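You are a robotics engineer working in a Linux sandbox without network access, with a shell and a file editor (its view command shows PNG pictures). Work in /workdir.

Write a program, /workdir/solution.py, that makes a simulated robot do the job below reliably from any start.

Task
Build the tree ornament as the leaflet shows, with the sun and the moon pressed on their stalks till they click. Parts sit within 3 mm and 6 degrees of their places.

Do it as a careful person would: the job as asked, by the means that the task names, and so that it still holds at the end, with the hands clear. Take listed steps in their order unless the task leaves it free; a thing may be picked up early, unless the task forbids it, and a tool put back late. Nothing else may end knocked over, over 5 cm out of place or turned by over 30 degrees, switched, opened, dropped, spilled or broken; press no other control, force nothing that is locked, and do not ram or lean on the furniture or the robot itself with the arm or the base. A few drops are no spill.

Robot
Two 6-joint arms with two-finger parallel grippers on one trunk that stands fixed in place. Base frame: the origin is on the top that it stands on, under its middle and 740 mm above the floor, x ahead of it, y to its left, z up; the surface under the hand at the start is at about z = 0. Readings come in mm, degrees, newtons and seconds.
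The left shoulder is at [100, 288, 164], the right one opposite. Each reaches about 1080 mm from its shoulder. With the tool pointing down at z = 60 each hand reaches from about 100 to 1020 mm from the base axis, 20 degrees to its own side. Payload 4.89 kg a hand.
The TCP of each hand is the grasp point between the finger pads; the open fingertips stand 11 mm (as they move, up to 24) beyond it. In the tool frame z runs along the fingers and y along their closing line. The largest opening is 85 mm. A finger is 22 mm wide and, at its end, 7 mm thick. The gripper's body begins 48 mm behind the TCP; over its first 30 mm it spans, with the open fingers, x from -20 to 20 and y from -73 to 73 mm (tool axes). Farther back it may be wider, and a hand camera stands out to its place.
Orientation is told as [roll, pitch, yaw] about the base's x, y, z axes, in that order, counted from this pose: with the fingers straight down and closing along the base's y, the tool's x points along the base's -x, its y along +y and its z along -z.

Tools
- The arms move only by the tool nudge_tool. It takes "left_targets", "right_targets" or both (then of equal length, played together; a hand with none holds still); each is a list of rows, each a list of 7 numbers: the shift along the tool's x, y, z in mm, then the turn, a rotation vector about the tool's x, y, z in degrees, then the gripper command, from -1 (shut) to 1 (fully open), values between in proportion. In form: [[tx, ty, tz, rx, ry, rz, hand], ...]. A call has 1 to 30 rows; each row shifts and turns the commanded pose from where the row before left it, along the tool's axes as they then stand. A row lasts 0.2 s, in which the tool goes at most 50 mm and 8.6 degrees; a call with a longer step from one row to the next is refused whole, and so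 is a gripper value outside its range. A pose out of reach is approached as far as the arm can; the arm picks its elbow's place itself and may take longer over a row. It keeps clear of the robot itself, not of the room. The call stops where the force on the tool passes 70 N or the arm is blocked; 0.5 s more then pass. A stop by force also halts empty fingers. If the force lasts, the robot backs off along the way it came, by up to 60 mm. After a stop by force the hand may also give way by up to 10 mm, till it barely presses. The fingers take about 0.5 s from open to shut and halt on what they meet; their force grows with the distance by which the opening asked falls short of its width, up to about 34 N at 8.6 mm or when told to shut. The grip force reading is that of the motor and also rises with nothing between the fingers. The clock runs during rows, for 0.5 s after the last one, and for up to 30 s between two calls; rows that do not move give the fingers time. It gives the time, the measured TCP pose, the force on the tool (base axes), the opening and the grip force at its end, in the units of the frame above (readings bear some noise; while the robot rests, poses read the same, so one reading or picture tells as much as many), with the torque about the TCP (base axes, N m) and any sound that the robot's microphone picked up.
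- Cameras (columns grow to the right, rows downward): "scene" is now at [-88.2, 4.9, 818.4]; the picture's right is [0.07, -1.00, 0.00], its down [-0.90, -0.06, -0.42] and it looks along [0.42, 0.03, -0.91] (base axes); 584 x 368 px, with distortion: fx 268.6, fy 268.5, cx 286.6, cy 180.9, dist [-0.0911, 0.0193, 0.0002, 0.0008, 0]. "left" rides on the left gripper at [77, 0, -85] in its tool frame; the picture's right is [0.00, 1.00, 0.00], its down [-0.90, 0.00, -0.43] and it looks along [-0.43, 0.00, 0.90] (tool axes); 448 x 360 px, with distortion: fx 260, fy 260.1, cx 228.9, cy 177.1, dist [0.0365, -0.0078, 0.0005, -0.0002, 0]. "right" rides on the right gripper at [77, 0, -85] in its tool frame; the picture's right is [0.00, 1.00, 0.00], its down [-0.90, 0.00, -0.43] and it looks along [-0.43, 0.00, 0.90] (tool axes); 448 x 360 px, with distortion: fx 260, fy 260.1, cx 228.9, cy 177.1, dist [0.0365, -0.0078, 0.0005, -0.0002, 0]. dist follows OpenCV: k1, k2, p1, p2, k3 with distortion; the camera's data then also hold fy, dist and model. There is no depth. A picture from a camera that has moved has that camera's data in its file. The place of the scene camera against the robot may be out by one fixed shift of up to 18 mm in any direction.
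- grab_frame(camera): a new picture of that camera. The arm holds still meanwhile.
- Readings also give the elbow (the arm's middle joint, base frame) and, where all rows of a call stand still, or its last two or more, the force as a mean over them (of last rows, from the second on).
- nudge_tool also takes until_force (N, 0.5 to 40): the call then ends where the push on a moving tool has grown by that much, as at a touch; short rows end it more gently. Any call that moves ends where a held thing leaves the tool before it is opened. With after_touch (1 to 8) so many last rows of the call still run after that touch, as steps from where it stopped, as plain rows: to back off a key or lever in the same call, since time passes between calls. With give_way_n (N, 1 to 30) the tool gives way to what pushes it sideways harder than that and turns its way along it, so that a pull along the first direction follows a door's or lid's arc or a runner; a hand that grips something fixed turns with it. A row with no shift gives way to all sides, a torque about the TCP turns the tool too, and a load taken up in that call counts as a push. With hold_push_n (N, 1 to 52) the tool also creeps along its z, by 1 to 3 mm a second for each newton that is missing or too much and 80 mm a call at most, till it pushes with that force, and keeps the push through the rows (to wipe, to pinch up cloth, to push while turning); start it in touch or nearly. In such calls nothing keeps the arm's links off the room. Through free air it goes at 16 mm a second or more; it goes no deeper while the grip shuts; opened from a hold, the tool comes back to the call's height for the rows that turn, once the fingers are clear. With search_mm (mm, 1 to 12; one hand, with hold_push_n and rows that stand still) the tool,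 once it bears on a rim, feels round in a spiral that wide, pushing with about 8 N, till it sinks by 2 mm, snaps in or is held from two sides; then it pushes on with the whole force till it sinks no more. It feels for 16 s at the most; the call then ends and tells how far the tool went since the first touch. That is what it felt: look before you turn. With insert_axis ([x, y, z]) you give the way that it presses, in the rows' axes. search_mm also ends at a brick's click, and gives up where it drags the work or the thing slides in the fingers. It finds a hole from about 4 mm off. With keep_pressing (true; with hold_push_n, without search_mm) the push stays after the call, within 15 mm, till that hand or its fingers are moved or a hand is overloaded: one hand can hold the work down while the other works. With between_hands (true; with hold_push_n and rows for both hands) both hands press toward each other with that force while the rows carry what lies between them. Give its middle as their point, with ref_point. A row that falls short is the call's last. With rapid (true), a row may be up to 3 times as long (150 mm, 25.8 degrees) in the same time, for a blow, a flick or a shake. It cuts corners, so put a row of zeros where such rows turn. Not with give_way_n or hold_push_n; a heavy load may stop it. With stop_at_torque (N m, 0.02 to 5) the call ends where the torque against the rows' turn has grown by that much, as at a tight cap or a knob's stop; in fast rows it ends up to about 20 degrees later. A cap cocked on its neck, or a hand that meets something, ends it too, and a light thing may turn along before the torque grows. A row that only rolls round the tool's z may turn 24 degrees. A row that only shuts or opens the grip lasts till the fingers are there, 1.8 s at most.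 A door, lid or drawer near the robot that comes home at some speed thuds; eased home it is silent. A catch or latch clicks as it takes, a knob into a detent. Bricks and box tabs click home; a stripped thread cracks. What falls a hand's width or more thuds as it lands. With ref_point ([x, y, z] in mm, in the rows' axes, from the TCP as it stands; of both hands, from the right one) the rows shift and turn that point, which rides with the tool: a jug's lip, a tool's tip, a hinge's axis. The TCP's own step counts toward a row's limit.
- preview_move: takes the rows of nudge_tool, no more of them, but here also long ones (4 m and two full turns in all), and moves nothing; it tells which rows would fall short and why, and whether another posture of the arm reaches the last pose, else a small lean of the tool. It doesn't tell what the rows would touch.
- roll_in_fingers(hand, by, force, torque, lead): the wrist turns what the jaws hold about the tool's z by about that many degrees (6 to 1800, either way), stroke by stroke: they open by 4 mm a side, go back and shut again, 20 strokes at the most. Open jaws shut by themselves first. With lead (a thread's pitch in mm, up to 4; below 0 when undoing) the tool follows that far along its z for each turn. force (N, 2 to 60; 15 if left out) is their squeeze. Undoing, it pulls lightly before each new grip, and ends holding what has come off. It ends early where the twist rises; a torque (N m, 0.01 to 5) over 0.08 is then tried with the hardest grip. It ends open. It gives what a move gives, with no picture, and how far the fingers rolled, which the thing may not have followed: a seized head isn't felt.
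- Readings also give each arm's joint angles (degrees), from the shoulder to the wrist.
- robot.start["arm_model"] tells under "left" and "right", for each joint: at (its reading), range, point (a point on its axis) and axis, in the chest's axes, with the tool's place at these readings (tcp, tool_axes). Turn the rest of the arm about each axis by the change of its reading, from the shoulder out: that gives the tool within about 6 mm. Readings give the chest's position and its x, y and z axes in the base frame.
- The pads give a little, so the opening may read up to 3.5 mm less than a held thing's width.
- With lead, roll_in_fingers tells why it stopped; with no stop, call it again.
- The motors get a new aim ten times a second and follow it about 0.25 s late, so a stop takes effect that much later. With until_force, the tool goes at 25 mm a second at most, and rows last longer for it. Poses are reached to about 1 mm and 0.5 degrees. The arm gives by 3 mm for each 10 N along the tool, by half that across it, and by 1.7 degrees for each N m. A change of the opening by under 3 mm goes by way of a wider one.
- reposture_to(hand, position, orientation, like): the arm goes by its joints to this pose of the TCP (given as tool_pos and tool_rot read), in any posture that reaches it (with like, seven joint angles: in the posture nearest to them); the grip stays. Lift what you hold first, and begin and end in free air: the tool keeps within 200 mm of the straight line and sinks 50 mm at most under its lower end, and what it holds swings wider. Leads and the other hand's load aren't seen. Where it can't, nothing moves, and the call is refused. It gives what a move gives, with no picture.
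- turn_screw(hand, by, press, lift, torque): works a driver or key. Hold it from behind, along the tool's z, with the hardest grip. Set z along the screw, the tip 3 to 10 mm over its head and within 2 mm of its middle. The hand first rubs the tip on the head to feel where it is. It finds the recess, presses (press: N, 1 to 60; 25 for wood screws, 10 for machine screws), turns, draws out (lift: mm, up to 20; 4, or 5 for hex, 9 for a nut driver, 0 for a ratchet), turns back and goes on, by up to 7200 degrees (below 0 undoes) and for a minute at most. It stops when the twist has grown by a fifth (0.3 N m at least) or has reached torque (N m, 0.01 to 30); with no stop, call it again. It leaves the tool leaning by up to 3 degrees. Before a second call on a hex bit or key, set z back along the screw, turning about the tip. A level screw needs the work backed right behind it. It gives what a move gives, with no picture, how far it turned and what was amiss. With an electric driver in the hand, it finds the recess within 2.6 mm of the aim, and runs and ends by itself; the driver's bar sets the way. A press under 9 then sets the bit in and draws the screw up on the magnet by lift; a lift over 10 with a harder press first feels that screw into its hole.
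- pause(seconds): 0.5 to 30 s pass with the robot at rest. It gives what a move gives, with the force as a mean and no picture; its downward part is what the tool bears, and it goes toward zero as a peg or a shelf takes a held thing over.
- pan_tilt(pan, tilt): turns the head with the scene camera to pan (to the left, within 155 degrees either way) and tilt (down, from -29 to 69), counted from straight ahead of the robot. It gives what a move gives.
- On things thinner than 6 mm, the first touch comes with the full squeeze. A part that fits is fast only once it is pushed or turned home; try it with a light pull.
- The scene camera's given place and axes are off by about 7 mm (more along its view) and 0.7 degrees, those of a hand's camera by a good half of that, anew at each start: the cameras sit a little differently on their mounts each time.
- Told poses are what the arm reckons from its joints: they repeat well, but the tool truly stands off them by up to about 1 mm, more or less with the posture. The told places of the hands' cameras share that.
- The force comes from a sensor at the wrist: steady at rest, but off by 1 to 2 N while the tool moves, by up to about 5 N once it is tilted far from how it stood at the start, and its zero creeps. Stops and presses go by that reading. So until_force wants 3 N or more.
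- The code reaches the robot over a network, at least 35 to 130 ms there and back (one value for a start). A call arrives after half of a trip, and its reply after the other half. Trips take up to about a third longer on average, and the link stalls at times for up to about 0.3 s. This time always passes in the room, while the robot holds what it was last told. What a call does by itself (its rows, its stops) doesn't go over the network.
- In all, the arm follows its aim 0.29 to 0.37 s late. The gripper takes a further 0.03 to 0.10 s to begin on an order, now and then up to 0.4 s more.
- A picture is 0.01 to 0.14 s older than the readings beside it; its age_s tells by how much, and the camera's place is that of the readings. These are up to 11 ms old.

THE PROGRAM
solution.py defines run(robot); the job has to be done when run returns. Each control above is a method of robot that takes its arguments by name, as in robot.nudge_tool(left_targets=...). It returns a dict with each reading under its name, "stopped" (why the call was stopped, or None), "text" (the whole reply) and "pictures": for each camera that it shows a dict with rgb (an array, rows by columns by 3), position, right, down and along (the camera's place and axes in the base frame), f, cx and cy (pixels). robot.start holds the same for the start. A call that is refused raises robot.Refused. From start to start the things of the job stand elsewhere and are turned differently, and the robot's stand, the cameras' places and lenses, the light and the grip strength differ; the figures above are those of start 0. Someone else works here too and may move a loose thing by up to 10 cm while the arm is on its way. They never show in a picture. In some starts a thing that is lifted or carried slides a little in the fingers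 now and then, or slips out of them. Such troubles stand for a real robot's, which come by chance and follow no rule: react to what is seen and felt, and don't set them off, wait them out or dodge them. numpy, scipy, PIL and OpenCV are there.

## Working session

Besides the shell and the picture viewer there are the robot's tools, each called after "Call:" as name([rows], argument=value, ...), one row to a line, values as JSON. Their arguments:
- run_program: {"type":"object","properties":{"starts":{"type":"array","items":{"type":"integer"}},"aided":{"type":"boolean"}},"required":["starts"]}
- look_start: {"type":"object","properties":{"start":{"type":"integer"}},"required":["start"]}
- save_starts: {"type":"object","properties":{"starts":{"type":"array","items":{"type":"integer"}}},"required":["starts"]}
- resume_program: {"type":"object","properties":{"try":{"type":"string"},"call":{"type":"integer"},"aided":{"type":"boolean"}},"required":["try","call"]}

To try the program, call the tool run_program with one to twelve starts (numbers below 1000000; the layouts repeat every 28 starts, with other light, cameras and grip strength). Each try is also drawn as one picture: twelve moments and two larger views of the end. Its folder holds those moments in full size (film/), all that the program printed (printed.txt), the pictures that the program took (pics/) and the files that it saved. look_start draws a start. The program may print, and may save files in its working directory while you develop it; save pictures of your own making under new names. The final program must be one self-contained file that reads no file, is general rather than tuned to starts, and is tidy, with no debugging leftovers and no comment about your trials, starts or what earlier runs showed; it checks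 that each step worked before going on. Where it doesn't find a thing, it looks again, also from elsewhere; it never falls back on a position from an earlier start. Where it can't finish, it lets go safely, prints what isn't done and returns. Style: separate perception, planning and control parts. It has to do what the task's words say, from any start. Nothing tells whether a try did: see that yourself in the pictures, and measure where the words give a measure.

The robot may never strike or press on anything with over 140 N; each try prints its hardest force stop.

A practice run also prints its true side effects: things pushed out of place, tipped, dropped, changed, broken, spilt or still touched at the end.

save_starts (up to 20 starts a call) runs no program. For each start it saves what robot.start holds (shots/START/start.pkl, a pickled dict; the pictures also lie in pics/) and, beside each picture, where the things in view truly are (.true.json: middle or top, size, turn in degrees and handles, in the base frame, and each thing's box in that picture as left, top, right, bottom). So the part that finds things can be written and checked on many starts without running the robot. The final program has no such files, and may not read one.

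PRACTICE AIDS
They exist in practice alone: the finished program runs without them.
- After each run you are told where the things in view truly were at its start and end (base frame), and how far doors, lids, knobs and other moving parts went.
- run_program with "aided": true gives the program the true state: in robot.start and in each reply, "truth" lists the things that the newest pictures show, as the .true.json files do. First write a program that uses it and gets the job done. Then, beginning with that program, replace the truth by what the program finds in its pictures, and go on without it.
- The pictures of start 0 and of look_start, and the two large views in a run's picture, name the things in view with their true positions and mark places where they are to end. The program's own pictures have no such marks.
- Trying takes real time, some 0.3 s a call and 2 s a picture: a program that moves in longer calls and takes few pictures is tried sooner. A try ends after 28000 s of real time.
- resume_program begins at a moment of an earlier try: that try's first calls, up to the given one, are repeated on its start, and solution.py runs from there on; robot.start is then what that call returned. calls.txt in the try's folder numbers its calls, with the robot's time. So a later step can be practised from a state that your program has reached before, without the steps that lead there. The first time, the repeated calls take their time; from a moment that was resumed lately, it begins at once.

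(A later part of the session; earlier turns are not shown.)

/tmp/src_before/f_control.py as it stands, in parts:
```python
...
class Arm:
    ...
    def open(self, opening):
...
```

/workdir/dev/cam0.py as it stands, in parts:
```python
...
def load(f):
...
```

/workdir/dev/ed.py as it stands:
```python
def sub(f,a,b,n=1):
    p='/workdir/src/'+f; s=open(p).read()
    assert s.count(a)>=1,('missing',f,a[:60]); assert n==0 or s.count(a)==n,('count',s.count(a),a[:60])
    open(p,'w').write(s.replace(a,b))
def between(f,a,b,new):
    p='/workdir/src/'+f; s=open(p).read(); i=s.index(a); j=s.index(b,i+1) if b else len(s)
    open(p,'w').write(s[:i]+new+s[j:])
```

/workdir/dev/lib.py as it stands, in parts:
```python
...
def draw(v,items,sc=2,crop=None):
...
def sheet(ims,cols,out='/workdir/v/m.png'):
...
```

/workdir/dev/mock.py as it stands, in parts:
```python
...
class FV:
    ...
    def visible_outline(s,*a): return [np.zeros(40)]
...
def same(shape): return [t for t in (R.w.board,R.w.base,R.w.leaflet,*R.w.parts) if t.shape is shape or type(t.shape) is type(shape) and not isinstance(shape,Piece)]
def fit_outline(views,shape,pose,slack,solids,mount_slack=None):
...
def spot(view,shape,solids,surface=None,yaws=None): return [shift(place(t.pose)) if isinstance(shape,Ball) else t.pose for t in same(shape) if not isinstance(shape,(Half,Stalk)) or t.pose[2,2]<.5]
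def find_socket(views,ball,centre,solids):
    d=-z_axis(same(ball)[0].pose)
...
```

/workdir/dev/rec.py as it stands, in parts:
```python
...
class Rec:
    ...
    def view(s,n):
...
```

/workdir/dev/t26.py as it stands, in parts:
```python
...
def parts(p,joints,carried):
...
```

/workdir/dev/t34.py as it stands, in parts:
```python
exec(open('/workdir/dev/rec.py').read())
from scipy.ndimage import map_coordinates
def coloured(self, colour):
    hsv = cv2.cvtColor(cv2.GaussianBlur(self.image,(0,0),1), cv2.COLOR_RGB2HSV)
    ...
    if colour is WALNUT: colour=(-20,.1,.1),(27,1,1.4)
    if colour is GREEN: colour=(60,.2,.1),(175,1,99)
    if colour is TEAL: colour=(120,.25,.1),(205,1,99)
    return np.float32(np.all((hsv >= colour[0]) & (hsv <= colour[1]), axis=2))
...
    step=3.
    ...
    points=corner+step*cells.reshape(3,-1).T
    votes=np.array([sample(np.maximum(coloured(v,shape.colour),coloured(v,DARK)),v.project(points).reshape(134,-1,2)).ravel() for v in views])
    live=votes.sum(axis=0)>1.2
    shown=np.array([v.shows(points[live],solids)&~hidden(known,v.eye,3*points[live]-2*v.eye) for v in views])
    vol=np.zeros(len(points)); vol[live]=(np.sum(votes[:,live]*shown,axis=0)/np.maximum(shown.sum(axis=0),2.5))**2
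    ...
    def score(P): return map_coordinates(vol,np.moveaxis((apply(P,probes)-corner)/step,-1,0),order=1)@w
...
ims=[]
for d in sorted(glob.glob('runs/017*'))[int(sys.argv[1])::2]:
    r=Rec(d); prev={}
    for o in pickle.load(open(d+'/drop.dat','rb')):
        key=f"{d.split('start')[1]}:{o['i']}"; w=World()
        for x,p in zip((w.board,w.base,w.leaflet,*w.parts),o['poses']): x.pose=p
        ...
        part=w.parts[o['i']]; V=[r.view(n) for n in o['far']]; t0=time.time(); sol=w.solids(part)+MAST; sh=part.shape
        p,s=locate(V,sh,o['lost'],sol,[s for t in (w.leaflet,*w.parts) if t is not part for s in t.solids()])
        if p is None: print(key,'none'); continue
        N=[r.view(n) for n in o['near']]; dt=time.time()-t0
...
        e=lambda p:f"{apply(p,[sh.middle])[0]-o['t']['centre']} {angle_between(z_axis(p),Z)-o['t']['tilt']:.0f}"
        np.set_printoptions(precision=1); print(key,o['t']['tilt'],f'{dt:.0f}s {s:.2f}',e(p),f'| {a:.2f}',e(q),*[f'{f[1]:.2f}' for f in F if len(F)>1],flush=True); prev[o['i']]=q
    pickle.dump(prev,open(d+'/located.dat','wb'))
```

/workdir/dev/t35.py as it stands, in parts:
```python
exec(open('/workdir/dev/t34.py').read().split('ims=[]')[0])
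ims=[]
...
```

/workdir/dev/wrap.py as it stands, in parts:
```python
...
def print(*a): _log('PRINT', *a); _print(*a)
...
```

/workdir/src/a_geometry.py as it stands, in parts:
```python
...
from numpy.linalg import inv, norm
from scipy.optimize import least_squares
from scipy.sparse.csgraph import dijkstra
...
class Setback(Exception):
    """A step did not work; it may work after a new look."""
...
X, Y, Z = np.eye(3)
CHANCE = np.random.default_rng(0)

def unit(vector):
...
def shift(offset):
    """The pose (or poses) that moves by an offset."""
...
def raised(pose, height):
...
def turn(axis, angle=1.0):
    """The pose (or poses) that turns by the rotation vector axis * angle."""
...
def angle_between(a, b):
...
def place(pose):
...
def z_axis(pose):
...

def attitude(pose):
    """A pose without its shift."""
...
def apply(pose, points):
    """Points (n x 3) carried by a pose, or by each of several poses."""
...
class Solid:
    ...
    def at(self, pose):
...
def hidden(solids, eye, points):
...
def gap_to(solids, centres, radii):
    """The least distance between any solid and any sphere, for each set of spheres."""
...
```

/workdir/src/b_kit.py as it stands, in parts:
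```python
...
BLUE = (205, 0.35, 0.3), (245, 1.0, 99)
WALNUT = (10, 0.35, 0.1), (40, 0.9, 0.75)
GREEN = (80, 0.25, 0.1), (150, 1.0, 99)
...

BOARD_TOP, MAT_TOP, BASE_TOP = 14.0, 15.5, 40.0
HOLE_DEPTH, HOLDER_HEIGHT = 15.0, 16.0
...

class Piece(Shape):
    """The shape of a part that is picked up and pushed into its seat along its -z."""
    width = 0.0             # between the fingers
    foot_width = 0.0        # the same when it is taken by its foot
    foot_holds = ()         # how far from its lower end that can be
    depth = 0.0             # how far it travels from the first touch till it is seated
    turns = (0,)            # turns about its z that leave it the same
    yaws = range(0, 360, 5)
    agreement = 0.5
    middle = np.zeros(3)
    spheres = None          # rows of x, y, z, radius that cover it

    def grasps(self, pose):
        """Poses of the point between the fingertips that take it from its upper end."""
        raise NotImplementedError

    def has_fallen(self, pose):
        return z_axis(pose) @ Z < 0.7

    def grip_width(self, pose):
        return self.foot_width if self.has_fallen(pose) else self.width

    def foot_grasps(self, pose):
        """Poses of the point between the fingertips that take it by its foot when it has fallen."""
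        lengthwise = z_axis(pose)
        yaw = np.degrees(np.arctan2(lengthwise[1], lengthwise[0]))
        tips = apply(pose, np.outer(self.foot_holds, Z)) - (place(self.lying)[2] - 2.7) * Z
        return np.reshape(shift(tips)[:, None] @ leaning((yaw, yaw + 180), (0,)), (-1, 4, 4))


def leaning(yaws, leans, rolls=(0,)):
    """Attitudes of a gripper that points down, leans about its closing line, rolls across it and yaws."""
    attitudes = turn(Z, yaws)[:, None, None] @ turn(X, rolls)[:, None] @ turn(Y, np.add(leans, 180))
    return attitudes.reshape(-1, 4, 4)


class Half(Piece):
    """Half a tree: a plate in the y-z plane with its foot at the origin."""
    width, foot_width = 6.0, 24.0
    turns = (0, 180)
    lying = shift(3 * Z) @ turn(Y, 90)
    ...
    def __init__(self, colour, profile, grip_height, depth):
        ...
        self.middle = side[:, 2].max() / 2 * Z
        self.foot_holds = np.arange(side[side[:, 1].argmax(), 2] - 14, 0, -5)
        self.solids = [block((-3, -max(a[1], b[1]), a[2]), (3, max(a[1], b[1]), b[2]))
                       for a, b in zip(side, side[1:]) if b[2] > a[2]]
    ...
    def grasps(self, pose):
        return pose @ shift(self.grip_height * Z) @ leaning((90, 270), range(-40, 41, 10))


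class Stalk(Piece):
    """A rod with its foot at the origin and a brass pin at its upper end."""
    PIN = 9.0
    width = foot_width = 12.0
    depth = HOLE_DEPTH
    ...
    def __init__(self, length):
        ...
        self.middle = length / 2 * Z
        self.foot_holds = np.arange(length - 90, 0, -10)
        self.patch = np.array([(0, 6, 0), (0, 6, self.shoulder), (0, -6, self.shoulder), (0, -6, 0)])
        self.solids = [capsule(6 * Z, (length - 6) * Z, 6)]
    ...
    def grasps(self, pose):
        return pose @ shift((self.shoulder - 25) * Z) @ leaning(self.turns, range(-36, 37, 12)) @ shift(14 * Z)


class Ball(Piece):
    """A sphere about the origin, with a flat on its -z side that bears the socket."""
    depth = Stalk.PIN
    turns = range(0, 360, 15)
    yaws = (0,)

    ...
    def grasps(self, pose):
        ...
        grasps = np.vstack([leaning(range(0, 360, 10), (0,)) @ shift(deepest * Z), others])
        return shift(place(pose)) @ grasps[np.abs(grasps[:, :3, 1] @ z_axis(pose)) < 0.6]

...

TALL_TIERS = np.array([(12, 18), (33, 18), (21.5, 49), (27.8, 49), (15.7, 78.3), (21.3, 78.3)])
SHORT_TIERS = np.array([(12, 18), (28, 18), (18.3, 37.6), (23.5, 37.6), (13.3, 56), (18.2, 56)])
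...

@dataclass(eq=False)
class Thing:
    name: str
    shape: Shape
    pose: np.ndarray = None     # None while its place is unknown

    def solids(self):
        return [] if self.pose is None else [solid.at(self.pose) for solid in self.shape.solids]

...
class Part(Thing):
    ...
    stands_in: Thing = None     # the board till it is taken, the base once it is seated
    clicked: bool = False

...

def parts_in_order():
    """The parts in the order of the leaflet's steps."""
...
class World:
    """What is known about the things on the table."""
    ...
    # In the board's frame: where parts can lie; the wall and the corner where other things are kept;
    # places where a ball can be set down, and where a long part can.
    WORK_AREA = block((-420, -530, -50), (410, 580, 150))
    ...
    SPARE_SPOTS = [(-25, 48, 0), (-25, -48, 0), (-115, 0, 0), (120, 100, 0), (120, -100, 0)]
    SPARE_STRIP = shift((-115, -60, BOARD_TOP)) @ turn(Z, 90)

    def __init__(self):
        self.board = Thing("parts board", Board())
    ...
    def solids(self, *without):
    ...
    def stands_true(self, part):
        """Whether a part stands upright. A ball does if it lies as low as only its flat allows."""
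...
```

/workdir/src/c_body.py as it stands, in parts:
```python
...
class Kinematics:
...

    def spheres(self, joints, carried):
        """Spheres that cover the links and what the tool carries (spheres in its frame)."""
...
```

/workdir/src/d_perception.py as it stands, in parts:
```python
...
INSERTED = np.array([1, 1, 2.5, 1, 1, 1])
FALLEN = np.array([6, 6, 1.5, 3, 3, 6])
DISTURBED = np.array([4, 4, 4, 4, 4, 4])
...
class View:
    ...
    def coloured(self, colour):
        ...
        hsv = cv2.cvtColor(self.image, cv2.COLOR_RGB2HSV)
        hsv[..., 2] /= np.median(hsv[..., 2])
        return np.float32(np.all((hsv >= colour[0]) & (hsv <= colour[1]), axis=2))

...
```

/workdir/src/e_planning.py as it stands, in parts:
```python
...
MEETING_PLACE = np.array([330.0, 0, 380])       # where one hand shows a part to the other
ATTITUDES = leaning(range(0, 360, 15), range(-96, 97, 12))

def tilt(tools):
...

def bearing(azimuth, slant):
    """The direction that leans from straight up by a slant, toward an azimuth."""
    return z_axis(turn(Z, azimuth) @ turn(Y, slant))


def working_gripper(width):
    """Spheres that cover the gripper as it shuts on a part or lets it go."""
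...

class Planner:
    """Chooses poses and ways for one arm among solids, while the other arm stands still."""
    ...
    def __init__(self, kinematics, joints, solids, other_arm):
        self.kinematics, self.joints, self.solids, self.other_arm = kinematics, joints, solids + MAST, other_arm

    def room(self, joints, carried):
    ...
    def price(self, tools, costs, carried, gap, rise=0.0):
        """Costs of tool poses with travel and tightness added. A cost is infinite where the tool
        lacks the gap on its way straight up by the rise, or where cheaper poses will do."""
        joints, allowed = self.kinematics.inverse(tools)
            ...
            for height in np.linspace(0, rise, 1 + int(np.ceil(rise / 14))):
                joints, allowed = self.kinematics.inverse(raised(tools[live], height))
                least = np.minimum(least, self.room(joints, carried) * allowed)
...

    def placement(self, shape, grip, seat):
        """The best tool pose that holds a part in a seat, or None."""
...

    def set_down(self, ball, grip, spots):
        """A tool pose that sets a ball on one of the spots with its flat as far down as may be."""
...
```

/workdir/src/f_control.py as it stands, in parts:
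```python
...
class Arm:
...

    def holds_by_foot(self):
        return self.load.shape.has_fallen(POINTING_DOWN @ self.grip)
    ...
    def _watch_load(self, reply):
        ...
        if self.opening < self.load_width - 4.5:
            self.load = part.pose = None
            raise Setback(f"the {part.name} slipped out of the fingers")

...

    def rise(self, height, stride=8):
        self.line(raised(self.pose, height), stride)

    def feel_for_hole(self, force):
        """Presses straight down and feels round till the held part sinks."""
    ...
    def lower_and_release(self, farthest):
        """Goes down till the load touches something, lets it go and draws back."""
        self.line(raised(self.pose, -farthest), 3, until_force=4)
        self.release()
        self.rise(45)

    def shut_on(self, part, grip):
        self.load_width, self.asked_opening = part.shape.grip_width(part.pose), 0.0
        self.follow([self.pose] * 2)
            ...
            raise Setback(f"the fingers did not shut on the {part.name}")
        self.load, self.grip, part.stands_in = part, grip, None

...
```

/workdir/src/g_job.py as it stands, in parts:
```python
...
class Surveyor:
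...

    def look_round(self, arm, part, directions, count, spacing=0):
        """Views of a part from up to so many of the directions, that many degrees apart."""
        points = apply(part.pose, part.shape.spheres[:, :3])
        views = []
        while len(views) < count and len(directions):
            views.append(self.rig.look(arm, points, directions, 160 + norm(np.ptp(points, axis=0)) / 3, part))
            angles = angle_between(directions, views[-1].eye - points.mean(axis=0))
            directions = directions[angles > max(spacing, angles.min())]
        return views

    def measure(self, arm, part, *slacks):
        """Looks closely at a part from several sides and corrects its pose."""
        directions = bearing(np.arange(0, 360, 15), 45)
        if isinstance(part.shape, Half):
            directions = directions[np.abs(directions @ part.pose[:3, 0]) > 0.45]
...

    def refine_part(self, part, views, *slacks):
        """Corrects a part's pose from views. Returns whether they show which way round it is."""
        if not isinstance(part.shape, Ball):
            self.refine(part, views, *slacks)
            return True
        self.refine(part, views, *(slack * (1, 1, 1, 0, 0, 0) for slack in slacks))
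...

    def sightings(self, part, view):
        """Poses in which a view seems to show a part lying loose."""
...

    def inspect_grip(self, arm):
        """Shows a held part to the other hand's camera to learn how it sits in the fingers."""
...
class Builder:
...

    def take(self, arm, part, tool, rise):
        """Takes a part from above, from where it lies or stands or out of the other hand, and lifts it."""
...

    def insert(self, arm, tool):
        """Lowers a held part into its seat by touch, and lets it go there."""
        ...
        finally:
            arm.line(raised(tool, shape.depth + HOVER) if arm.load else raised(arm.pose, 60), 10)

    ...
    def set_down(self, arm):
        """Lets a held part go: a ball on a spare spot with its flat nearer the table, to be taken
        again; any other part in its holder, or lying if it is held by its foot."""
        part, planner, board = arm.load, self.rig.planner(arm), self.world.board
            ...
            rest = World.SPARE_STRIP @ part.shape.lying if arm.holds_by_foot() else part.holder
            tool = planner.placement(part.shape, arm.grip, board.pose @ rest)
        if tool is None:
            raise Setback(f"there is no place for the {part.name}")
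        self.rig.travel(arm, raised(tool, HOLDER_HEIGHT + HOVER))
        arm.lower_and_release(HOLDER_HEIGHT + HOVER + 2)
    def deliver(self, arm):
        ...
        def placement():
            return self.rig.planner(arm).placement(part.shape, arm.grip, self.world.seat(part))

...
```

View /workdir/v/m.png

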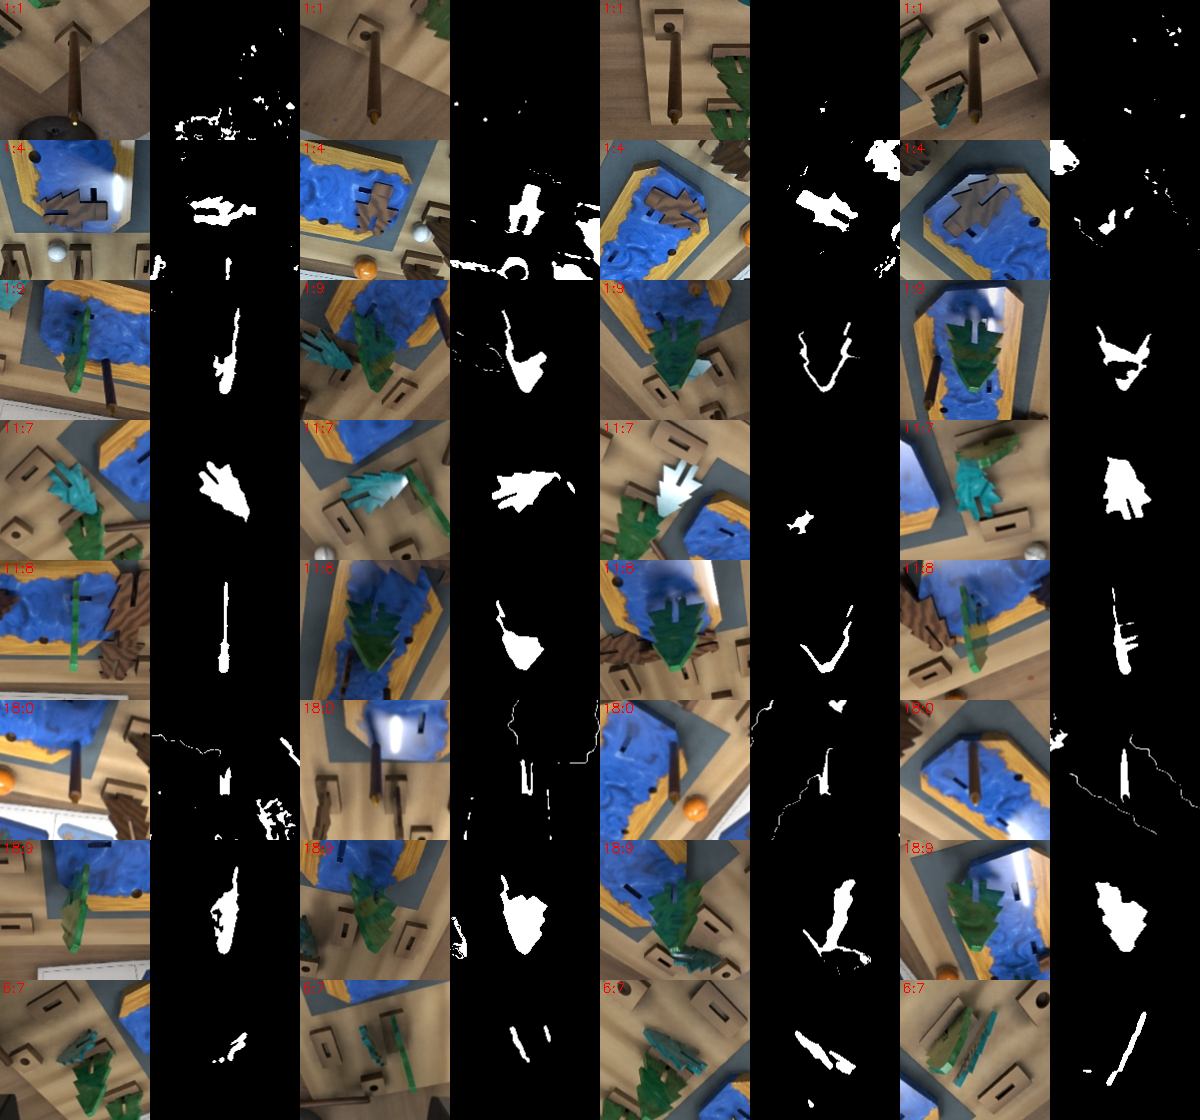

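```bash
cd /workdir && python - <<'E'
import sys; sys.path.insert(0,'/workdir/dev')
from ed import *
f='/workdir/dev/t34.py'; s=open(f).read()
s=s.replace("def locate(views, shape, centre, solids):","DARK=(-40,.3,.05),(360,1,float(sys.argv[2]))\ndef locate(views, shape, centre, solids, known):")
s=s.replace("sample(coloured(v,shape.colour),","sample(np.maximum(coloured(v,shape.colour),coloured(v,DARK)),")
s=s.replace("v.shows(points[live],solids) for","v.shows(points[live],solids)&~hidden(known,v.eye,3*points[live]-2*v.eye) for")
s=s.replace("o['lost'],sol)","o['lost'],sol,[s for t in (w.leaflet,*w.parts) if t is not part for s in t.solids()])")
s=s.replace("q,a=fit_outline(N,sh,p,DISTURBED,sol)","F=[fit_outline(N,sh,g,DISTURBED,sol) for g in [p,p@shift(2*sh.middle)@turn(X,180)][:1+isinstance(sh,Stalk)]]; q,a=max(F,key=lambda f:f[1])")
s=s.replace("f'face {angle_between(q[:3,0],Z):.0f}'","*[f'{f[1]:.2f}' for f in F if len(F)>1]")
s=s.replace("(60,.15,.1),(155,1,99)","(60,.2,.1),(175,1,99)").replace("(150,.3,.1),(205,1,99)","(120,.25,.1),(205,1,99)")
open(f,'w').write(s)
E
export OMP_NUM_THREADS=1; python dev/t34.py 0 .6 > /tmp/a.txt 2>&1 & python dev/t34.py 1 .6 >/tmp/b.txt 2>&1; wait; cat /tmp/a.txt /tmp/b.txt
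```

```text
0:0 90 2s 0.99 [ 2.3 10.5 -0.7] 1 | 0.70 [1.6 7.2 0.3] 0 0.70 0.65
0:4 90 4s 0.84 [-0.9  1.2 -0.2] 1 | 0.86 [-0.8  1.3 -0.3] -1
0:7 90 3s 0.84 [-0.3  1.6  3.3] -2 | 0.87 [0.5 0.7 0.6] -0
0:8 105 5s 0.76 [-0.2  1.1  4.3] -1 | 0.78 [-0.2  0.9  0. ] -0
0:9 0 3s 0.72 [-1.   1.1 -0.4] 1 | 0.81 [ 0.1  0.5 -0.3] 0
11:1 90 3s 0.96 [-6.7 -8.3 -1.8] 1 | 0.62 [ 0.6 -3.  -3. ] 0 0.61 0.62
11:5 90 4s 0.83 [ 0.5 -0.2  0.9] 4 | 0.74 [-0.8 -0.4  0.6] -0
11:6 89 4s 0.61 [ 0.3  0.8 -0.2] 3 | 0.66 [1.5 0.  0.9] -1
11:7 74 3s 0.51 [-0.8  0.7 -2.7] 0 | 0.84 [-0.5  0.1  0.2] 0
11:8 0 3s 0.63 [ 0.3  0.4 -0.3] 1 | 0.79 [-0.8 -0.4 -0.5] 0
11:9 0 3s 0.60 [-1.4 -1.  -0.5] 1 | 0.44 [-1.  -0.4 -0.5] 1
13:0 90 4s 0.98 [-4.2 11.2  0.6] -1 | 0.77 [ 1.   0.2 -0.6] 0 0.58 0.77
13:1 89 3s 0.89 [ -3.9 -10.1  -0.7] 3 | 0.82 [ 0.7 -1.2 -3.4] -2 0.75 0.82
13:4 82 4s 0.67 [ 0.3  0.9 -1.5] -1 | 0.82 [ 0.5  1.1 -0.6] 0
13:5 73 5s 0.59 [ 2.4 -2.4 -0.5] -4 | 0.79 [ 1.2  0.3 -1. ] 0
13:6 74 5s 0.69 [-0.2  0.4  0.1] 3 | 0.74 [ 1.7  0.7 -0.4] 0
13:7 0 2s 0.56 [ 0.5  1.  -2. ] 4 | 0.55 [ 0.  -0.1 -0.8] 1
13:8 105 3s 0.70 [-0.5 -0.4  1.6] -2 | 0.84 [ 0.2 -0.3 -0.4] 0
13:9 90 3s 0.91 [ 0.5  0.4 -0.5] 1 | 0.86 [ 0.3  0.3 -0.7] -0
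6:0 90 2s 0.97 [5.8 7.6 0.5] -0 | 0.71 [ 0.7 -0.9 -0.3] 0 0.62 0.71
6:1 100 3s 0.89 [ 0.8 -1.8 -1.3] 1 | 0.64 [ 1.5 -1.2 -1.8] -1 0.64 0.62
6:5 121 3s 0.77 [ 0.8 -1.   1.7] 0 | 0.68 [ 0.7 -0.8  1.3] 0
6:6 88 3s 0.75 [1.6 0.8 0.3] 0 | 0.80 [ 1.3 -0.3  0.7] -0
6:7 107 2s 0.39 [-5.2 11.  16.1] -75 | 0.29 [-0.  13.5 15.8] -67
6:8 37 3s 0.64 [ 0.2 -2.7  0.1] -1 | 0.60 [ 1.  -0.3 -2.2] 1
6:9 92 4s 0.78 [0.4 1.  3.2] -1 | 0.82 [-0.1 -0.2 -0.1] 1
1:1 0 6s 0.68 [-1.4 -0.8 16.1] 1 | 0.89 [-0.8  0.2 -0.9] 0 0.89 0.67
1:4 90 4s 0.45 [ 2.5  1.6 -0.4] 2 | 0.81 [-0.6  1.4 -0.4] -0
1:5 108 5s 0.75 [2.  1.4 2.1] 1 | 0.75 [ 0.5  0.3 -0.1] -0
1:6 116 5s 0.78 [0.9 1.7 2.4] 1 | 0.70 [0.8 1.2 0.4] -1
1:7 74 3s 0.41 [-1.9  3.2  5.1] -3 | 0.38 [-4.7  3.4  8.6] -2
1:8 113 4s 0.64 [-0.4  1.   6.2] 2 | 0.83 [-0.   0.5 -0.6] 0
1:9 0 3s 0.74 [-0.2  2.4 -3. ] 2 | 0.86 [ 0.3  1.2 -1.1] 0
12:1 90 3s 1.00 [-2.4 -7.5 -3.5] 0 | 0.72 [ 0.1 -6.9 -6.7] -1 0.72 0.65
12:5 79 4s 0.75 [-1.7 -0.4 -0.6] 3 | 0.76 [-0.6 -0.2 -0.1] -0
12:6 88 5s 0.78 [-0.9  0.5 -1.1] 0 | 0.68 [-0.3  0.3  0.6] -0
12:7 101 3s 0.59 [-0.3 -0.3  2.9] -3 | 0.86 [-0.4  0.2 -0.4] 0
12:8 86 3s 0.76 [ 1.7 -1.5 -0.2] 2 | 0.82 [ 0.4 -0.2  0.5] -0
12:9 0 2s 0.62 [-0.4  0.5 -2.6] 3 | 0.71 [ 0.  -0.3 -0.1] 0
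18:0 0 3s 0.66 [ 91.1 105.9  47.4] 54 | 0.38 [ 79.6 105.2  62.5] 119 0.28 0.38
18:4 90 4s 0.80 [-0.1 -0.1  0.3] 3 | 0.76 [-0.7  0.6  0.7] -0
18:5 114 3s 0.72 [ 0.7  0.5 -0.7] 1 | 0.72 [0.8 0.5 0.7] -0
18:6 97 4s 0.75 [ 1.8 -1.3 -1.7] -0 | 0.46 [-0.5  2.1  0.9] -2
18:7 107 2s 0.36 [-1.6 -0.1  4.4] -1 | 0.79 [-0.5 -0.8  0.6] -1
18:8 0 3s 0.56 [-2.   3.  -0.6] 1 | 0.40 [-1.4  2.5  2.6] 1
18:9 0 2s 0.63 [-0.  -0.4  0.1] 4 | 0.56 [-0.7  0.7 -2. ] 1
```

```bash
cd /workdir && cat > dev/t36.py <<'E'
exec(open('/workdir/dev/rec.py').read())
ims=[]
for d in sorted(glob.glob('runs/017*')):
    r=Rec(d); L=pickle.load(open(d+'/located.dat','rb'))
    for o in pickle.load(open(d+'/drop.dat','rb')):
        key=f"{d.split('start')[1]}:{o['i']}"
        if key not in ('0:0','11:1','12:1','13:1','6:1','6:0'): continue
        sh=World().parts[o['i']].shape; p=L[o['i']]
        for n in o['near'][:3:2]:
            v=r.view(n); im=draw(v,[(apply(p,v.visible_outline(sh,p,[])[0]),(0,255,0))],2,370); cv2.putText(im,key,(2,12),0,.45,(0,0,255),1); ims.append(im)
sheet(ims,4)
E
export OMP_NUM_THREADS=1; python dev/t36.py
```

```text
(no output)
```

View /workdir/v/m.png

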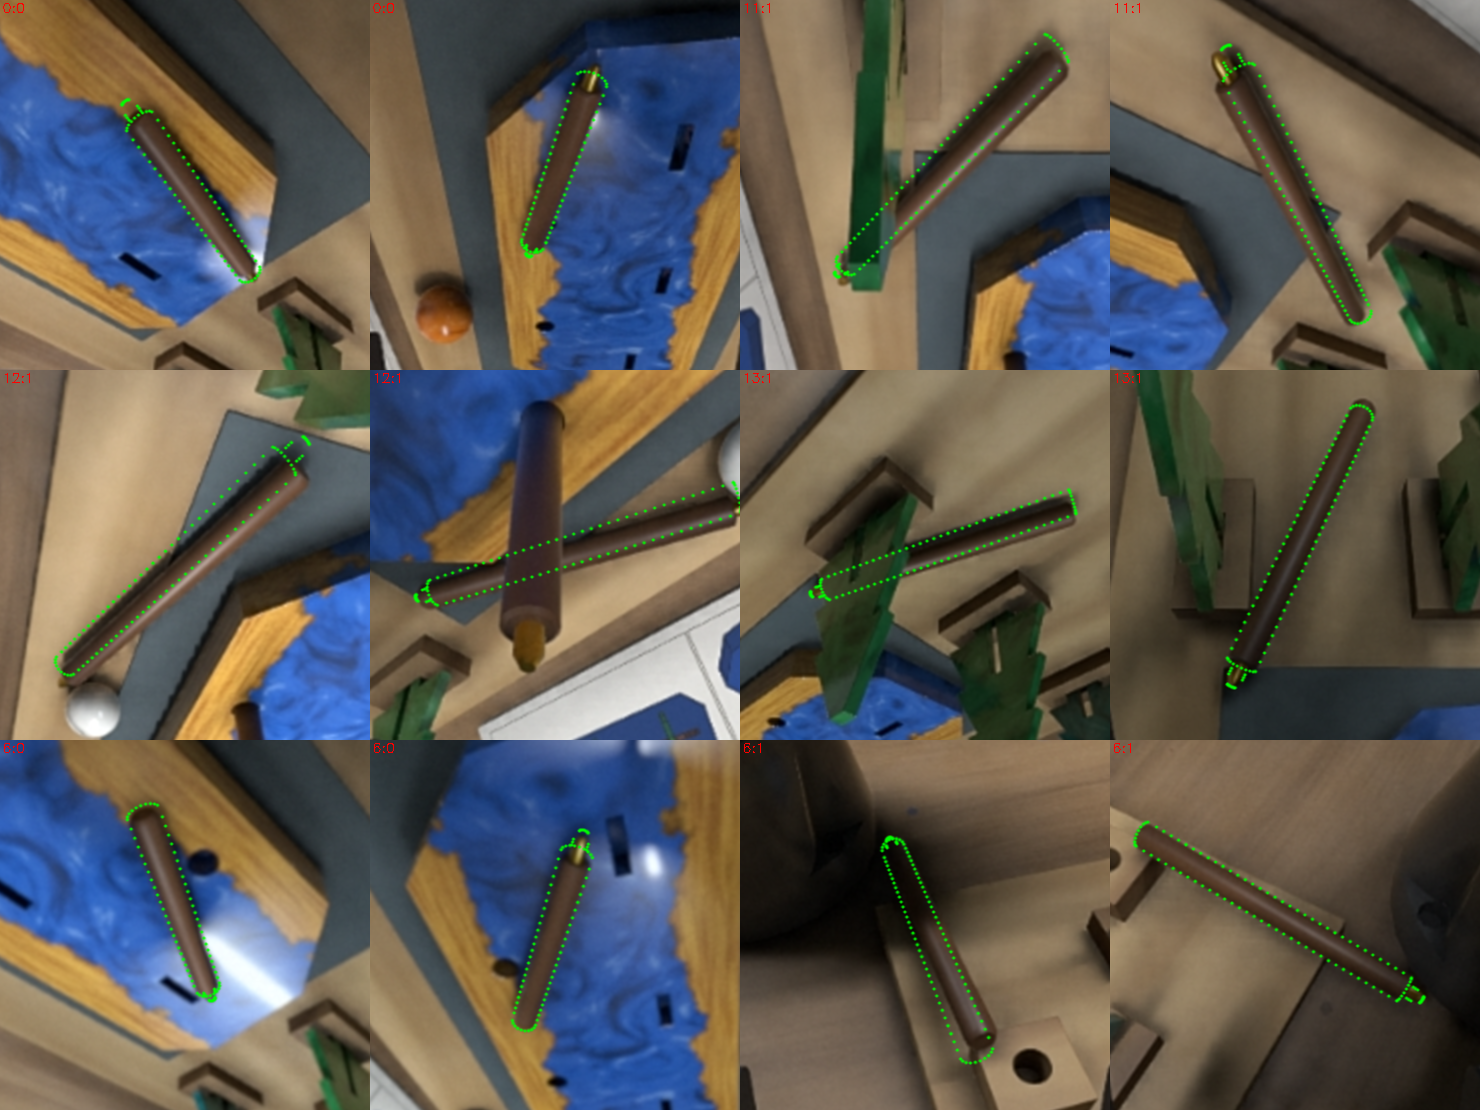

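```bash
cd /workdir && cat dev/ed.py && cp -r src src_v15 && python - <<'E'
import sys; sys.path.insert(0,'/workdir/dev')
from ed import *
import inspect
print(inspect.signature(sub), inspect.signature(between))
E
```

```text
def sub(f,a,b,n=1):
    p='/workdir/src/'+f; s=open(p).read()
    assert s.count(a)>=1,('missing',f,a[:60]); assert n==0 or s.count(a)==n,('count',s.count(a),a[:60])
    open(p,'w').write(s.replace(a,b))
def between(f,a,b,new):
    p='/workdir/src/'+f; s=open(p).read(); i=s.index(a); j=s.index(b,i+1) if b else len(s)
    open(p,'w').write(s[:i]+new+s[j:])
(f, a, b, n=1) (f, a, b, new)
```

```bash
cd /workdir && python - <<'E'
import sys; sys.path.insert(0,'/workdir/dev')
from ed import *
A,B,C,D,E_,F,G='a_geometry.py','b_kit.py','c_body.py','d_perception.py','e_planning.py','f_control.py','g_job.py'
# geometry
between(E_,'def bearing(','def working_gripper','''def drawn_back(tools, distance):
    """Tool poses moved upward, but square to the closing line, so that open fingers pass a part."""
    closing = tools[..., :3, 1]
    return shift(distance * unit(Z - closing[..., 2:] * closing)) @ tools


''')
sub(A,'def attitude(pose):','''def bearing(azimuth, slant):
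    """The direction that leans from straight up by a slant, toward an azimuth."""
    return z_axis(turn(Z, azimuth) @ turn(Y, slant))


def attitude(pose):''')
sub(A,'CHANCE = np','ALL_ROUND = np.arange(0, 360, 15)\nCHANCE = np')
sub(A,'from scipy.optimize','from scipy.ndimage import map_coordinates\nfrom scipy.optimize')
# kit
between(B,'WALNUT = ','BOARD_TOP, MAT_TOP','''WALNUT = (-50, 0.1, 0.1), (-6, 1.0, 1.4)        # its hue is counted from that of the other woods
GREEN = (60, 0.2, 0.1), (175, 1.0, 99)
TEAL = (130, 0.25, 0.1), (205, 1.0, 99)
SHADED = (0, 0.3, 0.05), (360, 1.0, 0.6)        # the sides of any standing part

''')
between(B,'class Piece(Shape):','class Half(Piece):','''class Piece(Shape):
    """The shape of a part that is picked up and pushed into its seat along its -z."""
    width = 0.0             # between the fingers
    depth = 0.0             # how far it travels from the first touch till it is seated
    turns = (0,)            # turns about its z that leave it the same
    agreement = 0.5
    middle = np.zeros(3)
    spheres = None          # rows of x, y, z, radius that cover it

    def grasps(self, pose):
        """Kinds of grasp, each a width and poses of the point between the fingertips. The first
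        kind takes the part from its upper end; the others take it crosswise when it has fallen."""
        raise NotImplementedError

    def sightlines(self, pose):
        """Directions from which its edges show well."""
        return bearing(ALL_ROUND, 45)

    def lookalikes(self, pose):
        """Other poses in which it looks nearly the same."""
        return []


def leaning(yaws, leans):
    """Attitudes of a gripper that points down, leans about its closing line and yaws."""
    return np.reshape(turn(Z, yaws)[:, None] @ turn(Y, np.add(leans, 180)), (-1, 4, 4))


def reaching(heights, attitudes, depths):
    """Poses that aim at points of the z axis, in each attitude, and pass them by each depth."""
    poses = shift(np.outer(heights, Z))[:, None, None] @ attitudes[:, None] @ shift(np.outer(depths, Z))
    return poses.reshape(-1, 4, 4)


''')
sub(B,'    width, foot_width = 6.0, 24.0\n','    TRUNK = 24.0\n    width = 6.0\n')
sub(B,'        self.foot_holds = np.arange(side[side[:, 1].argmax(), 2] - 14, 0, -5)\n','')
between(B,'        return pose @ shift(self.grip_height * Z)','class Stalk','''        _, spread, height = self.patch[self.patch[:, 1].argmax()]       # the tip of the lowest branch
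        onto_face, depths = leaning((0, 180), (-120, -105, -90, 90, 105, 120)), np.arange(-1, 9, 0.5)
        onto_edge = leaning((90, 270), (-110, -90, -70, 70, 90, 110))
        return [(self.width, pose @ reaching(self.grip_height, leaning((90, 270), range(-40, 41, 10)), 0)),
                (self.TRUNK, pose @ reaching(np.arange(height - 14, -5, -4), onto_face, depths)),
                (2 * spread, pose @ reaching((height - 5, height), onto_face, depths)),
                (self.width, pose @ reaching(height - 5, onto_edge, (-6, 0, 6)))]

    def sightlines(self, pose):
        directions = super().sightlines(pose)
        return directions[np.abs(directions @ pose[:3, 0]) > 0.45]


''')
sub(B,'width = foot_width = 12.0','width = 12.0')
sub(B,'        self.foot_holds = np.arange(length - 90, 0, -10)\n','')
between(B,'        return pose @ shift((self.shoulder - 25) * Z)','class Ball','''        from_above = reaching(self.shoulder - 25, leaning(self.turns, range(-36, 37, 12)), (14, -2))
        crosswise = reaching(np.arange(10, self.shoulder, 8), leaning(range(0, 360, 5), (-90, 90)), range(-3, 9))
        return [(self.width, pose @ from_above), (self.width, pose @ crosswise)]

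    def sightlines(self, pose):
        """A lying stalk is seen lengthwise, since it then covers its own shadow."""
        directions = super().sightlines(pose)
        return directions[np.abs(directions @ np.cross(z_axis(pose), Z)) < 0.2]

    def lookalikes(self, pose):
        return [pose @ shift(self.shoulder * Z) @ turn(X, 180)]


''')
between(B,'        return shift(place(pose)) @ grasps[np.abs','TALL_TIERS = ','''        return [(self.width, shift(place(pose)) @ grasps[np.abs(grasps[:, :3, 1] @ z_axis(pose)) < 0.6])]


''')
sub(B,'    turns = range(0, 360, 15)\n','    turns = ALL_ROUND\n')
between(B,'    clicked: bool = False','def parts_in_order','''    lost_at: np.ndarray = None  # where it last slipped out of the fingers
    clicked: bool = False

    def is_loose_ball(self):
        return isinstance(self.shape, Ball) and not self.clicked


''')
sub(B,'    SPARE_STRIP = ','    SEARCH_SPOTS = [(0, 190, 0), (0, -190, 0), (-170, 0, 0), (170, 0, 0), (0, 400, 0), (0, -400, 0)]\n    SPARE_STRIP = ')
sub(B,'''    SEARCH_SPOTS = [(0, 190, 0), (0, -190, 0), (-170, 0, 0), (170, 0, 0), (0, 400, 0), (0, -400, 0)]
    SPARE_STRIP = shift((-115, -60, BOARD_TOP)) @ turn(Z, 90)
''','''    SPARE_STRIP = shift((-115, -60, BOARD_TOP)) @ turn(Z, 90)
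    SEARCH_SPOTS = [(0, 190, 0), (0, -190, 0), (-170, 0, 0), (170, 0, 0), (60, 380, 0), (60, -380, 0)]
''')
sub(B,'# places where a ball can be set down, and where a long part can.','# places where a ball can be set down, and where a long part can; places to look round for a lost part.')
# perception
sub(D,'''        hsv[..., 2] /= np.median(hsv[..., 2])
''','''        hue, _, brightness = np.moveaxis(hsv, -1, 0)
        brightness /= np.median(brightness)
        if colour is WALNUT:
            hue[:] = (hue - np.median(hue[(hue > 15) & (hue < 55)]) + 180) % 360 - 180
''')
sub(D,'def find_socket(','''def visual_hull(views, colour, points, solids, known):
    """For each point of a 2-d array, how well the views agree that something of a colour is there.
    A view has no say where a solid hides the point, or where a known one lies behind it."""
    masks = [np.maximum(view.coloured(colour), view.coloured(SHADED)) for view in views]
    votes = np.array([sample(mask, view.project(points)) for view, mask in zip(views, masks)])
    likely = votes.sum(axis=0) > 1.2
    points = points[likely]
    say = np.array([view.shows(points, solids) & ~hidden(known, view.eye, 3 * points - 2 * view.eye) for view in views])
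    hull = np.zeros(likely.shape)
    hull[likely] = np.sum(votes[:, likely] * say, axis=0) / np.maximum(say.sum(axis=0), 2.5)
    return hull ** 2


def evolve(poses, score):
    """The best pose that random steps lead to from many poses, the worst of which drop out in each round."""
    scores = score(poses)
    for spread in np.geomspace(6, 0.3, 150):
        steps = CHANCE.normal(0, spread, (2, len(poses), 3))
        trials = poses @ shift(steps[0]) @ turn(3.3 * steps[1])
        results = score(trials)
        better = results > scores
        poses[better], scores[better] = trials[better], results[better]
        kept = np.argsort(-scores)[:int(0.975 * len(poses))]
        poses, scores = poses[kept], scores[kept]
    return poses[0]


def locate(views, shape, centre, solids, known):
    """Up to three poses near a place, the likeliest first, in which the views show a part, however it rests."""
    cell, size = 3.0, (134, 134, 64)
    corner = (centre - cell * size[0] / 2) * (1, 1, 0)
    points = corner + cell * np.moveaxis(np.indices(size), 0, -1)
    hull = visual_hull(views, shape.colour, points.reshape(size[0], -1, 3), solids, known).reshape(size)
    probes = np.array(shape.probes()) - shape.middle

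    def contrast(poses):
        cells = np.moveaxis(apply(poses[:, None], probes) - corner, -1, 0) / cell
        return map_coordinates(hull, cells, order=1).mean(axis=2) @ (1, -0.8)

    for _ in range(3):
        if hull.max() > 0.6:
            seeds = shift(CHANCE.choice(points[hull > 0.6], 5000)) @ turn(CHANCE.uniform(-180, 180, (5000, 3)))
            pose = evolve(seeds, contrast) @ shift(-shape.middle)
            yield pose
            hull[gap_to([solid.at(pose) for solid in shape.solids], points[..., None, :], 0) < 10] = 0


def find_socket(''')
# planning
sub(E_,'''        self.kinematics, self.joints, self.solids, self.other_arm = kinematics, joints, solids + MAST, other_arm
''','''        self.kinematics, self.joints, self.solids, self.other_arm = kinematics, joints, solids + MAST, other_arm.copy()
        self.other_arm[other_arm[:, 3] < 13, 3] -= self.SELF_GAP - 2        # but its fingers may be neared
''')
sub(E_,'lacks the gap on its way straight up by the rise','lacks the gap as it is drawn back by the rise')
sub(E_,'inverse(raised(tools[live], height))','inverse(drawn_back(tools[live], height))')
sub(E_,'ATTITUDES = leaning(range(0, 360, 15),','ATTITUDES = leaning(ALL_ROUND,')
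between(E_,'    def placement(','    def set_down(','''    def placement(self, shape, grip, width, seat):
        """The best tool pose that holds a part in a seat, or None."""
        tools = seat @ turn(Z, shape.turns) @ inv(grip)
        costs = np.where(tilt(tools) < 45, tilt(tools), np.inf)
        costs = self.price(tools, costs, working_gripper(width), WORK_GAP, shape.depth + HOVER)
        return tools[costs.argmin()] if np.isfinite(costs).any() else None

    def grasp(self, shape, pose, seat, rise):
        """The best way to take a part, or None. One that can also seat it comes first."""
        for width, tips in shape.grasps(pose):
            tools = tips[(tilt(tips) < 70) & (np.abs(tips[:, 2, 1]) < 0.65)] @ shift(-fingertip(width) * Z)
            aside, _, beyond = apply(inv(tools) @ pose, [shape.middle])[:, 0].T
            costs = angle_between(z_axis(tools), -z_axis(pose)) + 0.3 * tilt(tools) + 2 * beyond + np.abs(aside)
            costs = self.price(tools, costs, working_gripper(width), WORK_GAP, rise)
            ranked = tools[np.argsort(costs)[:min(20, np.isfinite(costs).sum())]]
            if len(ranked):
                seating = (tool for tool in ranked if self.placement(shape, inv(tool) @ pose, width, seat) is not None)
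                return Grasp(next(seating, ranked[0]), width, rise)
        return None

''')
sub(E_,'class Planner:','''@dataclass
class Grasp:
    tool: np.ndarray
    width: float        # of the part between the fingers
    rise: float         # how far the tool is drawn back with it


class Planner:''')
# control
between(F,'    def holds_by_foot','    def spheres(','''    def holds_crosswise(self):
        return not isinstance(self.load.shape, Ball) and angle_between(z_axis(self.grip), -Z) > 55

''')
sub(F,'''            self.load = part.pose = None
''','''            self.load, part.pose, part.lost_at = None, None, place(self.pose)
            self.draw_back(max(BASE_TOP + HOVER + 2 * part.shape.middle[2] - part.lost_at[2], 0))    # it may stand
''')
between(F,'    def rise(','    def feel_for_hole','''    def draw_back(self, distance):
        self.line(drawn_back(self.pose, distance), 8)

''')
sub(F,'self.line(raised(self.pose, -farthest), 3, until_force=4)','self.line(drawn_back(self.pose, -farthest), 3, until_force=4)')
sub(F,'self.rise(45)','self.draw_back(45)')
sub(F,'''    def shut_on(self, part, grip):
        self.load_width, self.asked_opening = part.shape.grip_width(part.pose), 0.0''','''    def shut_on(self, part, grasp):
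        self.load_width, self.asked_opening = grasp.width, 0.0''')
sub(F,'part, grip, None','part, inv(grasp.tool) @ part.pose, None')
# job
between(G,'    def look_round(','    def refine_part(','''    def look_round(self, arm, part, directions, count, spacing=0):
        """Close views of a part from up to so many of the directions, that many degrees apart."""
        points = apply(part.pose, part.shape.spheres[:, :3])
        return self.rig.look_round(arm, points, directions, 160 + norm(np.ptp(points, axis=0)) / 3, count, spacing, part)

    def measure(self, arm, part, *slacks, **options):
        """Looks closely at a part from several sides and corrects its pose."""
        if part.is_loose_ball():
            views = self.look_round(arm, part, bearing(ALL_ROUND, 56), 3, 70)
        else:
            views = self.look_round(arm, part, part.shape.sightlines(part.pose), 2, 50)
        self.refine_part(part, views, *slacks, **options)

''')
sub(G,'''    def refine_part(self, part, views, *slacks):''','''    def refine_part(self, part, views, *slacks, **options):''')
sub(G,'''            self.refine(part, views, *slacks)
''','''            self.refine(part, views, *slacks, **options)
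''')
between(G,'    def sightings(','    def inspect_grip(','''    def sightings(self, ball, view):
        """Poses in which a view seems to show a ball lying."""
        return spot(view, ball.shape, self.world.solids(ball) + MAST, self.world.surface)

    def visit(self, part):
        """Measures a part with the nearer hand; a loose ball first from above, since it may have moved."""
        arm = self.rig.nearest_arm(place(part.pose))
        self.rig.give_room(arm)
        if part.is_loose_ball():
            poses = self.sightings(part, self.rig.look(arm, place(part.pose)[None], Z, 230, part))
            if not poses:
                raise Setback(f"the {part.name} is not where it was expected")
            if norm(place(poses[0] - part.pose)) > 6:
                part.pose = poses[0]
            self.measure(arm, part, LYING)
        elif part.stands_in is self.world.board:
            self.measure(arm, part, STANDING, DISTURBED)
        else:
            self.measure(arm, part, DISTURBED, 2 * DISTURBED, guesses=part.shape.lookalikes(part.pose))

    def whereabouts(self, part):
        """Poses that a part may have: the last known one, then what looks at the whole table suggest."""
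        world = self.world
        if part.pose is not None:
            yield part.pose
        if part.stands_in is world.board:
            self.survey()
            yield part.pose
            part.lost_at = place(part.pose)
        if isinstance(part.shape, Ball):
            for view in self.overviews():
                yield from self.sightings(part, view)
            return
        known = [solid for thing in (world.leaflet, *world.parts) if thing is not part for solid in thing.solids()]
        for centre in (part.lost_at if part.pose is None else place(part.pose), *apply(world.board.pose, world.SEARCH_SPOTS)):
            arm, point = self.rig.nearest_arm(centre), centre * (1, 1, 0) + (BASE_TOP + 10) * Z
            self.rig.give_room(arm)
            with suppress(Setback):
                views = self.rig.look_round(arm, point[None], bearing(ALL_ROUND, 35), 300, 4, 35, part)
                yield from locate(views, part.shape, centre, world.solids(part) + MAST, known)

    def find(self, part):
        """Measures a part where it was last seen, or else searches the table for it."""
        for count, pose in enumerate(self.whereabouts(part)):
            last_known = part.pose, part.clicked, part.stands_in
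            if pose is not part.pose:
                part.pose, part.clicked, part.stands_in = pose, False, None
            with suppress(Setback):
                return self.visit(part)
            part.pose, part.clicked, part.stands_in = last_known
        self.sure_of_kit = False
        raise Setback(f"the {part.name} was not found")

''')
sub(G,'''            yield part.pose
            part.lost_at = place(part.pose)
''','''            yield part.pose
''')
sub(G,'for count, pose in enumerate(self.whereabouts(part)):','for pose in self.whereabouts(part):')
sub(G,'''        for centre in (part.lost_at if part.pose is None else place(part.pose), *apply(world.board.pose, world.SEARCH_SPOTS)):
''','''        last_place = part.lost_at if part.pose is None else place(part.pose)
        for centre in (last_place, *apply(world.board.pose, world.SEARCH_SPOTS)):
''')
between(G,'    def take(','    def insert(','''    def take(self, arm, part, grasp):
        """Takes a part from above, from where it lies or stands or out of the other hand, and lifts it."""
        giver, tool = self.rig.other(arm), grasp.tool
        arm.asked_opening = grasp.width + FINGER_ROOM
        self.rig.travel(arm, drawn_back(tool, grasp.rise + 15))
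        if part.is_loose_ball():
            self.surveyor.check_unmoved(arm, part)
        try:
            if arm.line(drawn_back(tool, 12), 8, until_force=8) or arm.line(tool, 4, until_force=8):
                raise Setback(f"the fingers met something on their way to the {part.name}")
            arm.shut_on(part, grasp)
            arm.sure_of_grip = self.world.stands_true(part) and not giver.load
            if giver.load:
                giver.release()
        finally:
            arm.draw_back(grasp.rise)

    def pick(self, part):
        """Takes a part with the nearer arm if it can, else with the farther one. Returns that arm."""
        shape, seat, near = part.shape, self.world.seat(part), self.rig.nearest_arm(place(part.pose))
        over_seat = norm(place(part.pose - seat)[:2]) < 10
        rise = HOVER + max(HOLE_DEPTH, shape.depth * over_seat)
        for arm, posture in ((near, REST), (self.rig.other(near), REST), (self.rig.other(near), ALOFT)):
            grasp = self.rig.planner(arm, part, other_at=posture).grasp(shape, part.pose, seat, rise)
            if grasp:
                self.rig.give_room(arm, posture)
                if arm is not near:
                    planned_for = part.pose
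                    self.surveyor.measure(arm, part, MEASURED)
                    grasp.tool = shift(place(part.pose - planned_for)) @ grasp.tool
                self.take(arm, part, grasp)
                return arm
        raise Setback(f"no hand can get at the {part.name}")

    def hand_over(self, giver):
        """Passes a part that was taken crosswise to the other hand, upright. Returns that arm."""
        part, taker = giver.load, self.rig.other(giver)
        self.rig.give_room(giver)
        self.rig.travel(giver, self.rig.planner(giver).offering(giver.grip, giver.carried()))
        self.surveyor.measure(taker, part, DISTURBED, 3 * DISTURBED, guesses=part.shape.lookalikes(part.pose))
        giver.grip = inv(giver.pose) @ part.pose
        grasp = self.rig.planner(taker, part).grasp(part.shape, part.pose, self.world.seat(part), HOLE_DEPTH + HOVER)
        if not grasp:
            raise Setback(f"the {taker.hand} hand cannot take over the {part.name}")
        self.take(taker, part, grasp)
        self.rig.give_room(taker)
        return taker

''')
sub(G,'''            arm.line(raised(tool, shape.depth + HOVER) if arm.load else raised(arm.pose, 60), 10)''','''            arm.line(raised(tool, shape.depth + HOVER) if arm.load else drawn_back(arm.pose, 60), 10)''')
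sub(G,'holds_by_foot','holds_crosswise',0)
sub(G,'planner.placement(part.shape, arm.grip, board.pose @ rest)','planner.placement(part.shape, arm.grip, arm.load_width, board.pose @ rest)')
sub(G,'.placement(part.shape, arm.grip, self.world.seat(part))','.placement(part.shape, arm.grip, arm.load_width, self.world.seat(part))')
sub(G,'self.rig.travel(arm, raised(tool, HOLDER_HEIGHT + HOVER))','self.rig.travel(arm, drawn_back(tool, HOLDER_HEIGHT + HOVER))')
sub(G,'or lying if it is held by its foot','or lying if it is held crosswise')
sub(D,'FALLEN = np.array([6, 6, 1.5, 3, 3, 6])','LYING = np.array([6, 6, 1.5, 0, 0, 0])')
open('/workdir/src/f_control.py','a').write('''
    def look_round(self, arm, points, directions, distance, count, spacing, subject):
        """Views of points from up to so many of the directions, that many degrees apart."""
        views = []
        while len(views) < count and len(directions):
            views.append(self.look(arm, points, directions, distance, subject))
            angles = angle_between(directions, views[-1].eye - points.mean(axis=0))
            directions = directions[angles > max(spacing, angles.min())]
        return views
''')
E
tail -22 src/f_control.py; grep -n "lies_loose\|has_fallen\|grip_width\|foot_\|FALLEN\|\.rise(" src/*.py dev/wrap.py dev/mock.py
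```

```text
        return View(picture, self.mounts[camera], np.vstack([arm.spheres() for arm in self.arms]))

    def look(self, arm, points, directions, distance, subject=None):
        """Takes a hand's camera to see points from about that far off, in one of the directions."""
        carried = arm.carried() if arm.load else np.vstack([arm.carried(), gripper_spheres(WIDE_OPEN)])
        screens = self.world.solids(subject, arm.load) + MAST
        self.travel(arm, self.planner(arm).viewpoint(points, directions, distance, carried, screens))
        if not arm.load:
            arm.asked_opening = WIDE_OPEN
        arm.follow([arm.pose])
        return self.view(arm.hand)



    def look_round(self, arm, points, directions, distance, count, spacing, subject):
        """Views of points from up to so many of the directions, that many degrees apart."""
        views = []
        while len(views) < count and len(directions):
            views.append(self.look(arm, points, directions, distance, subject))
            angles = angle_between(directions, views[-1].eye - points.mean(axis=0))
            directions = directions[angles > max(spacing, angles.min())]
        return views
```

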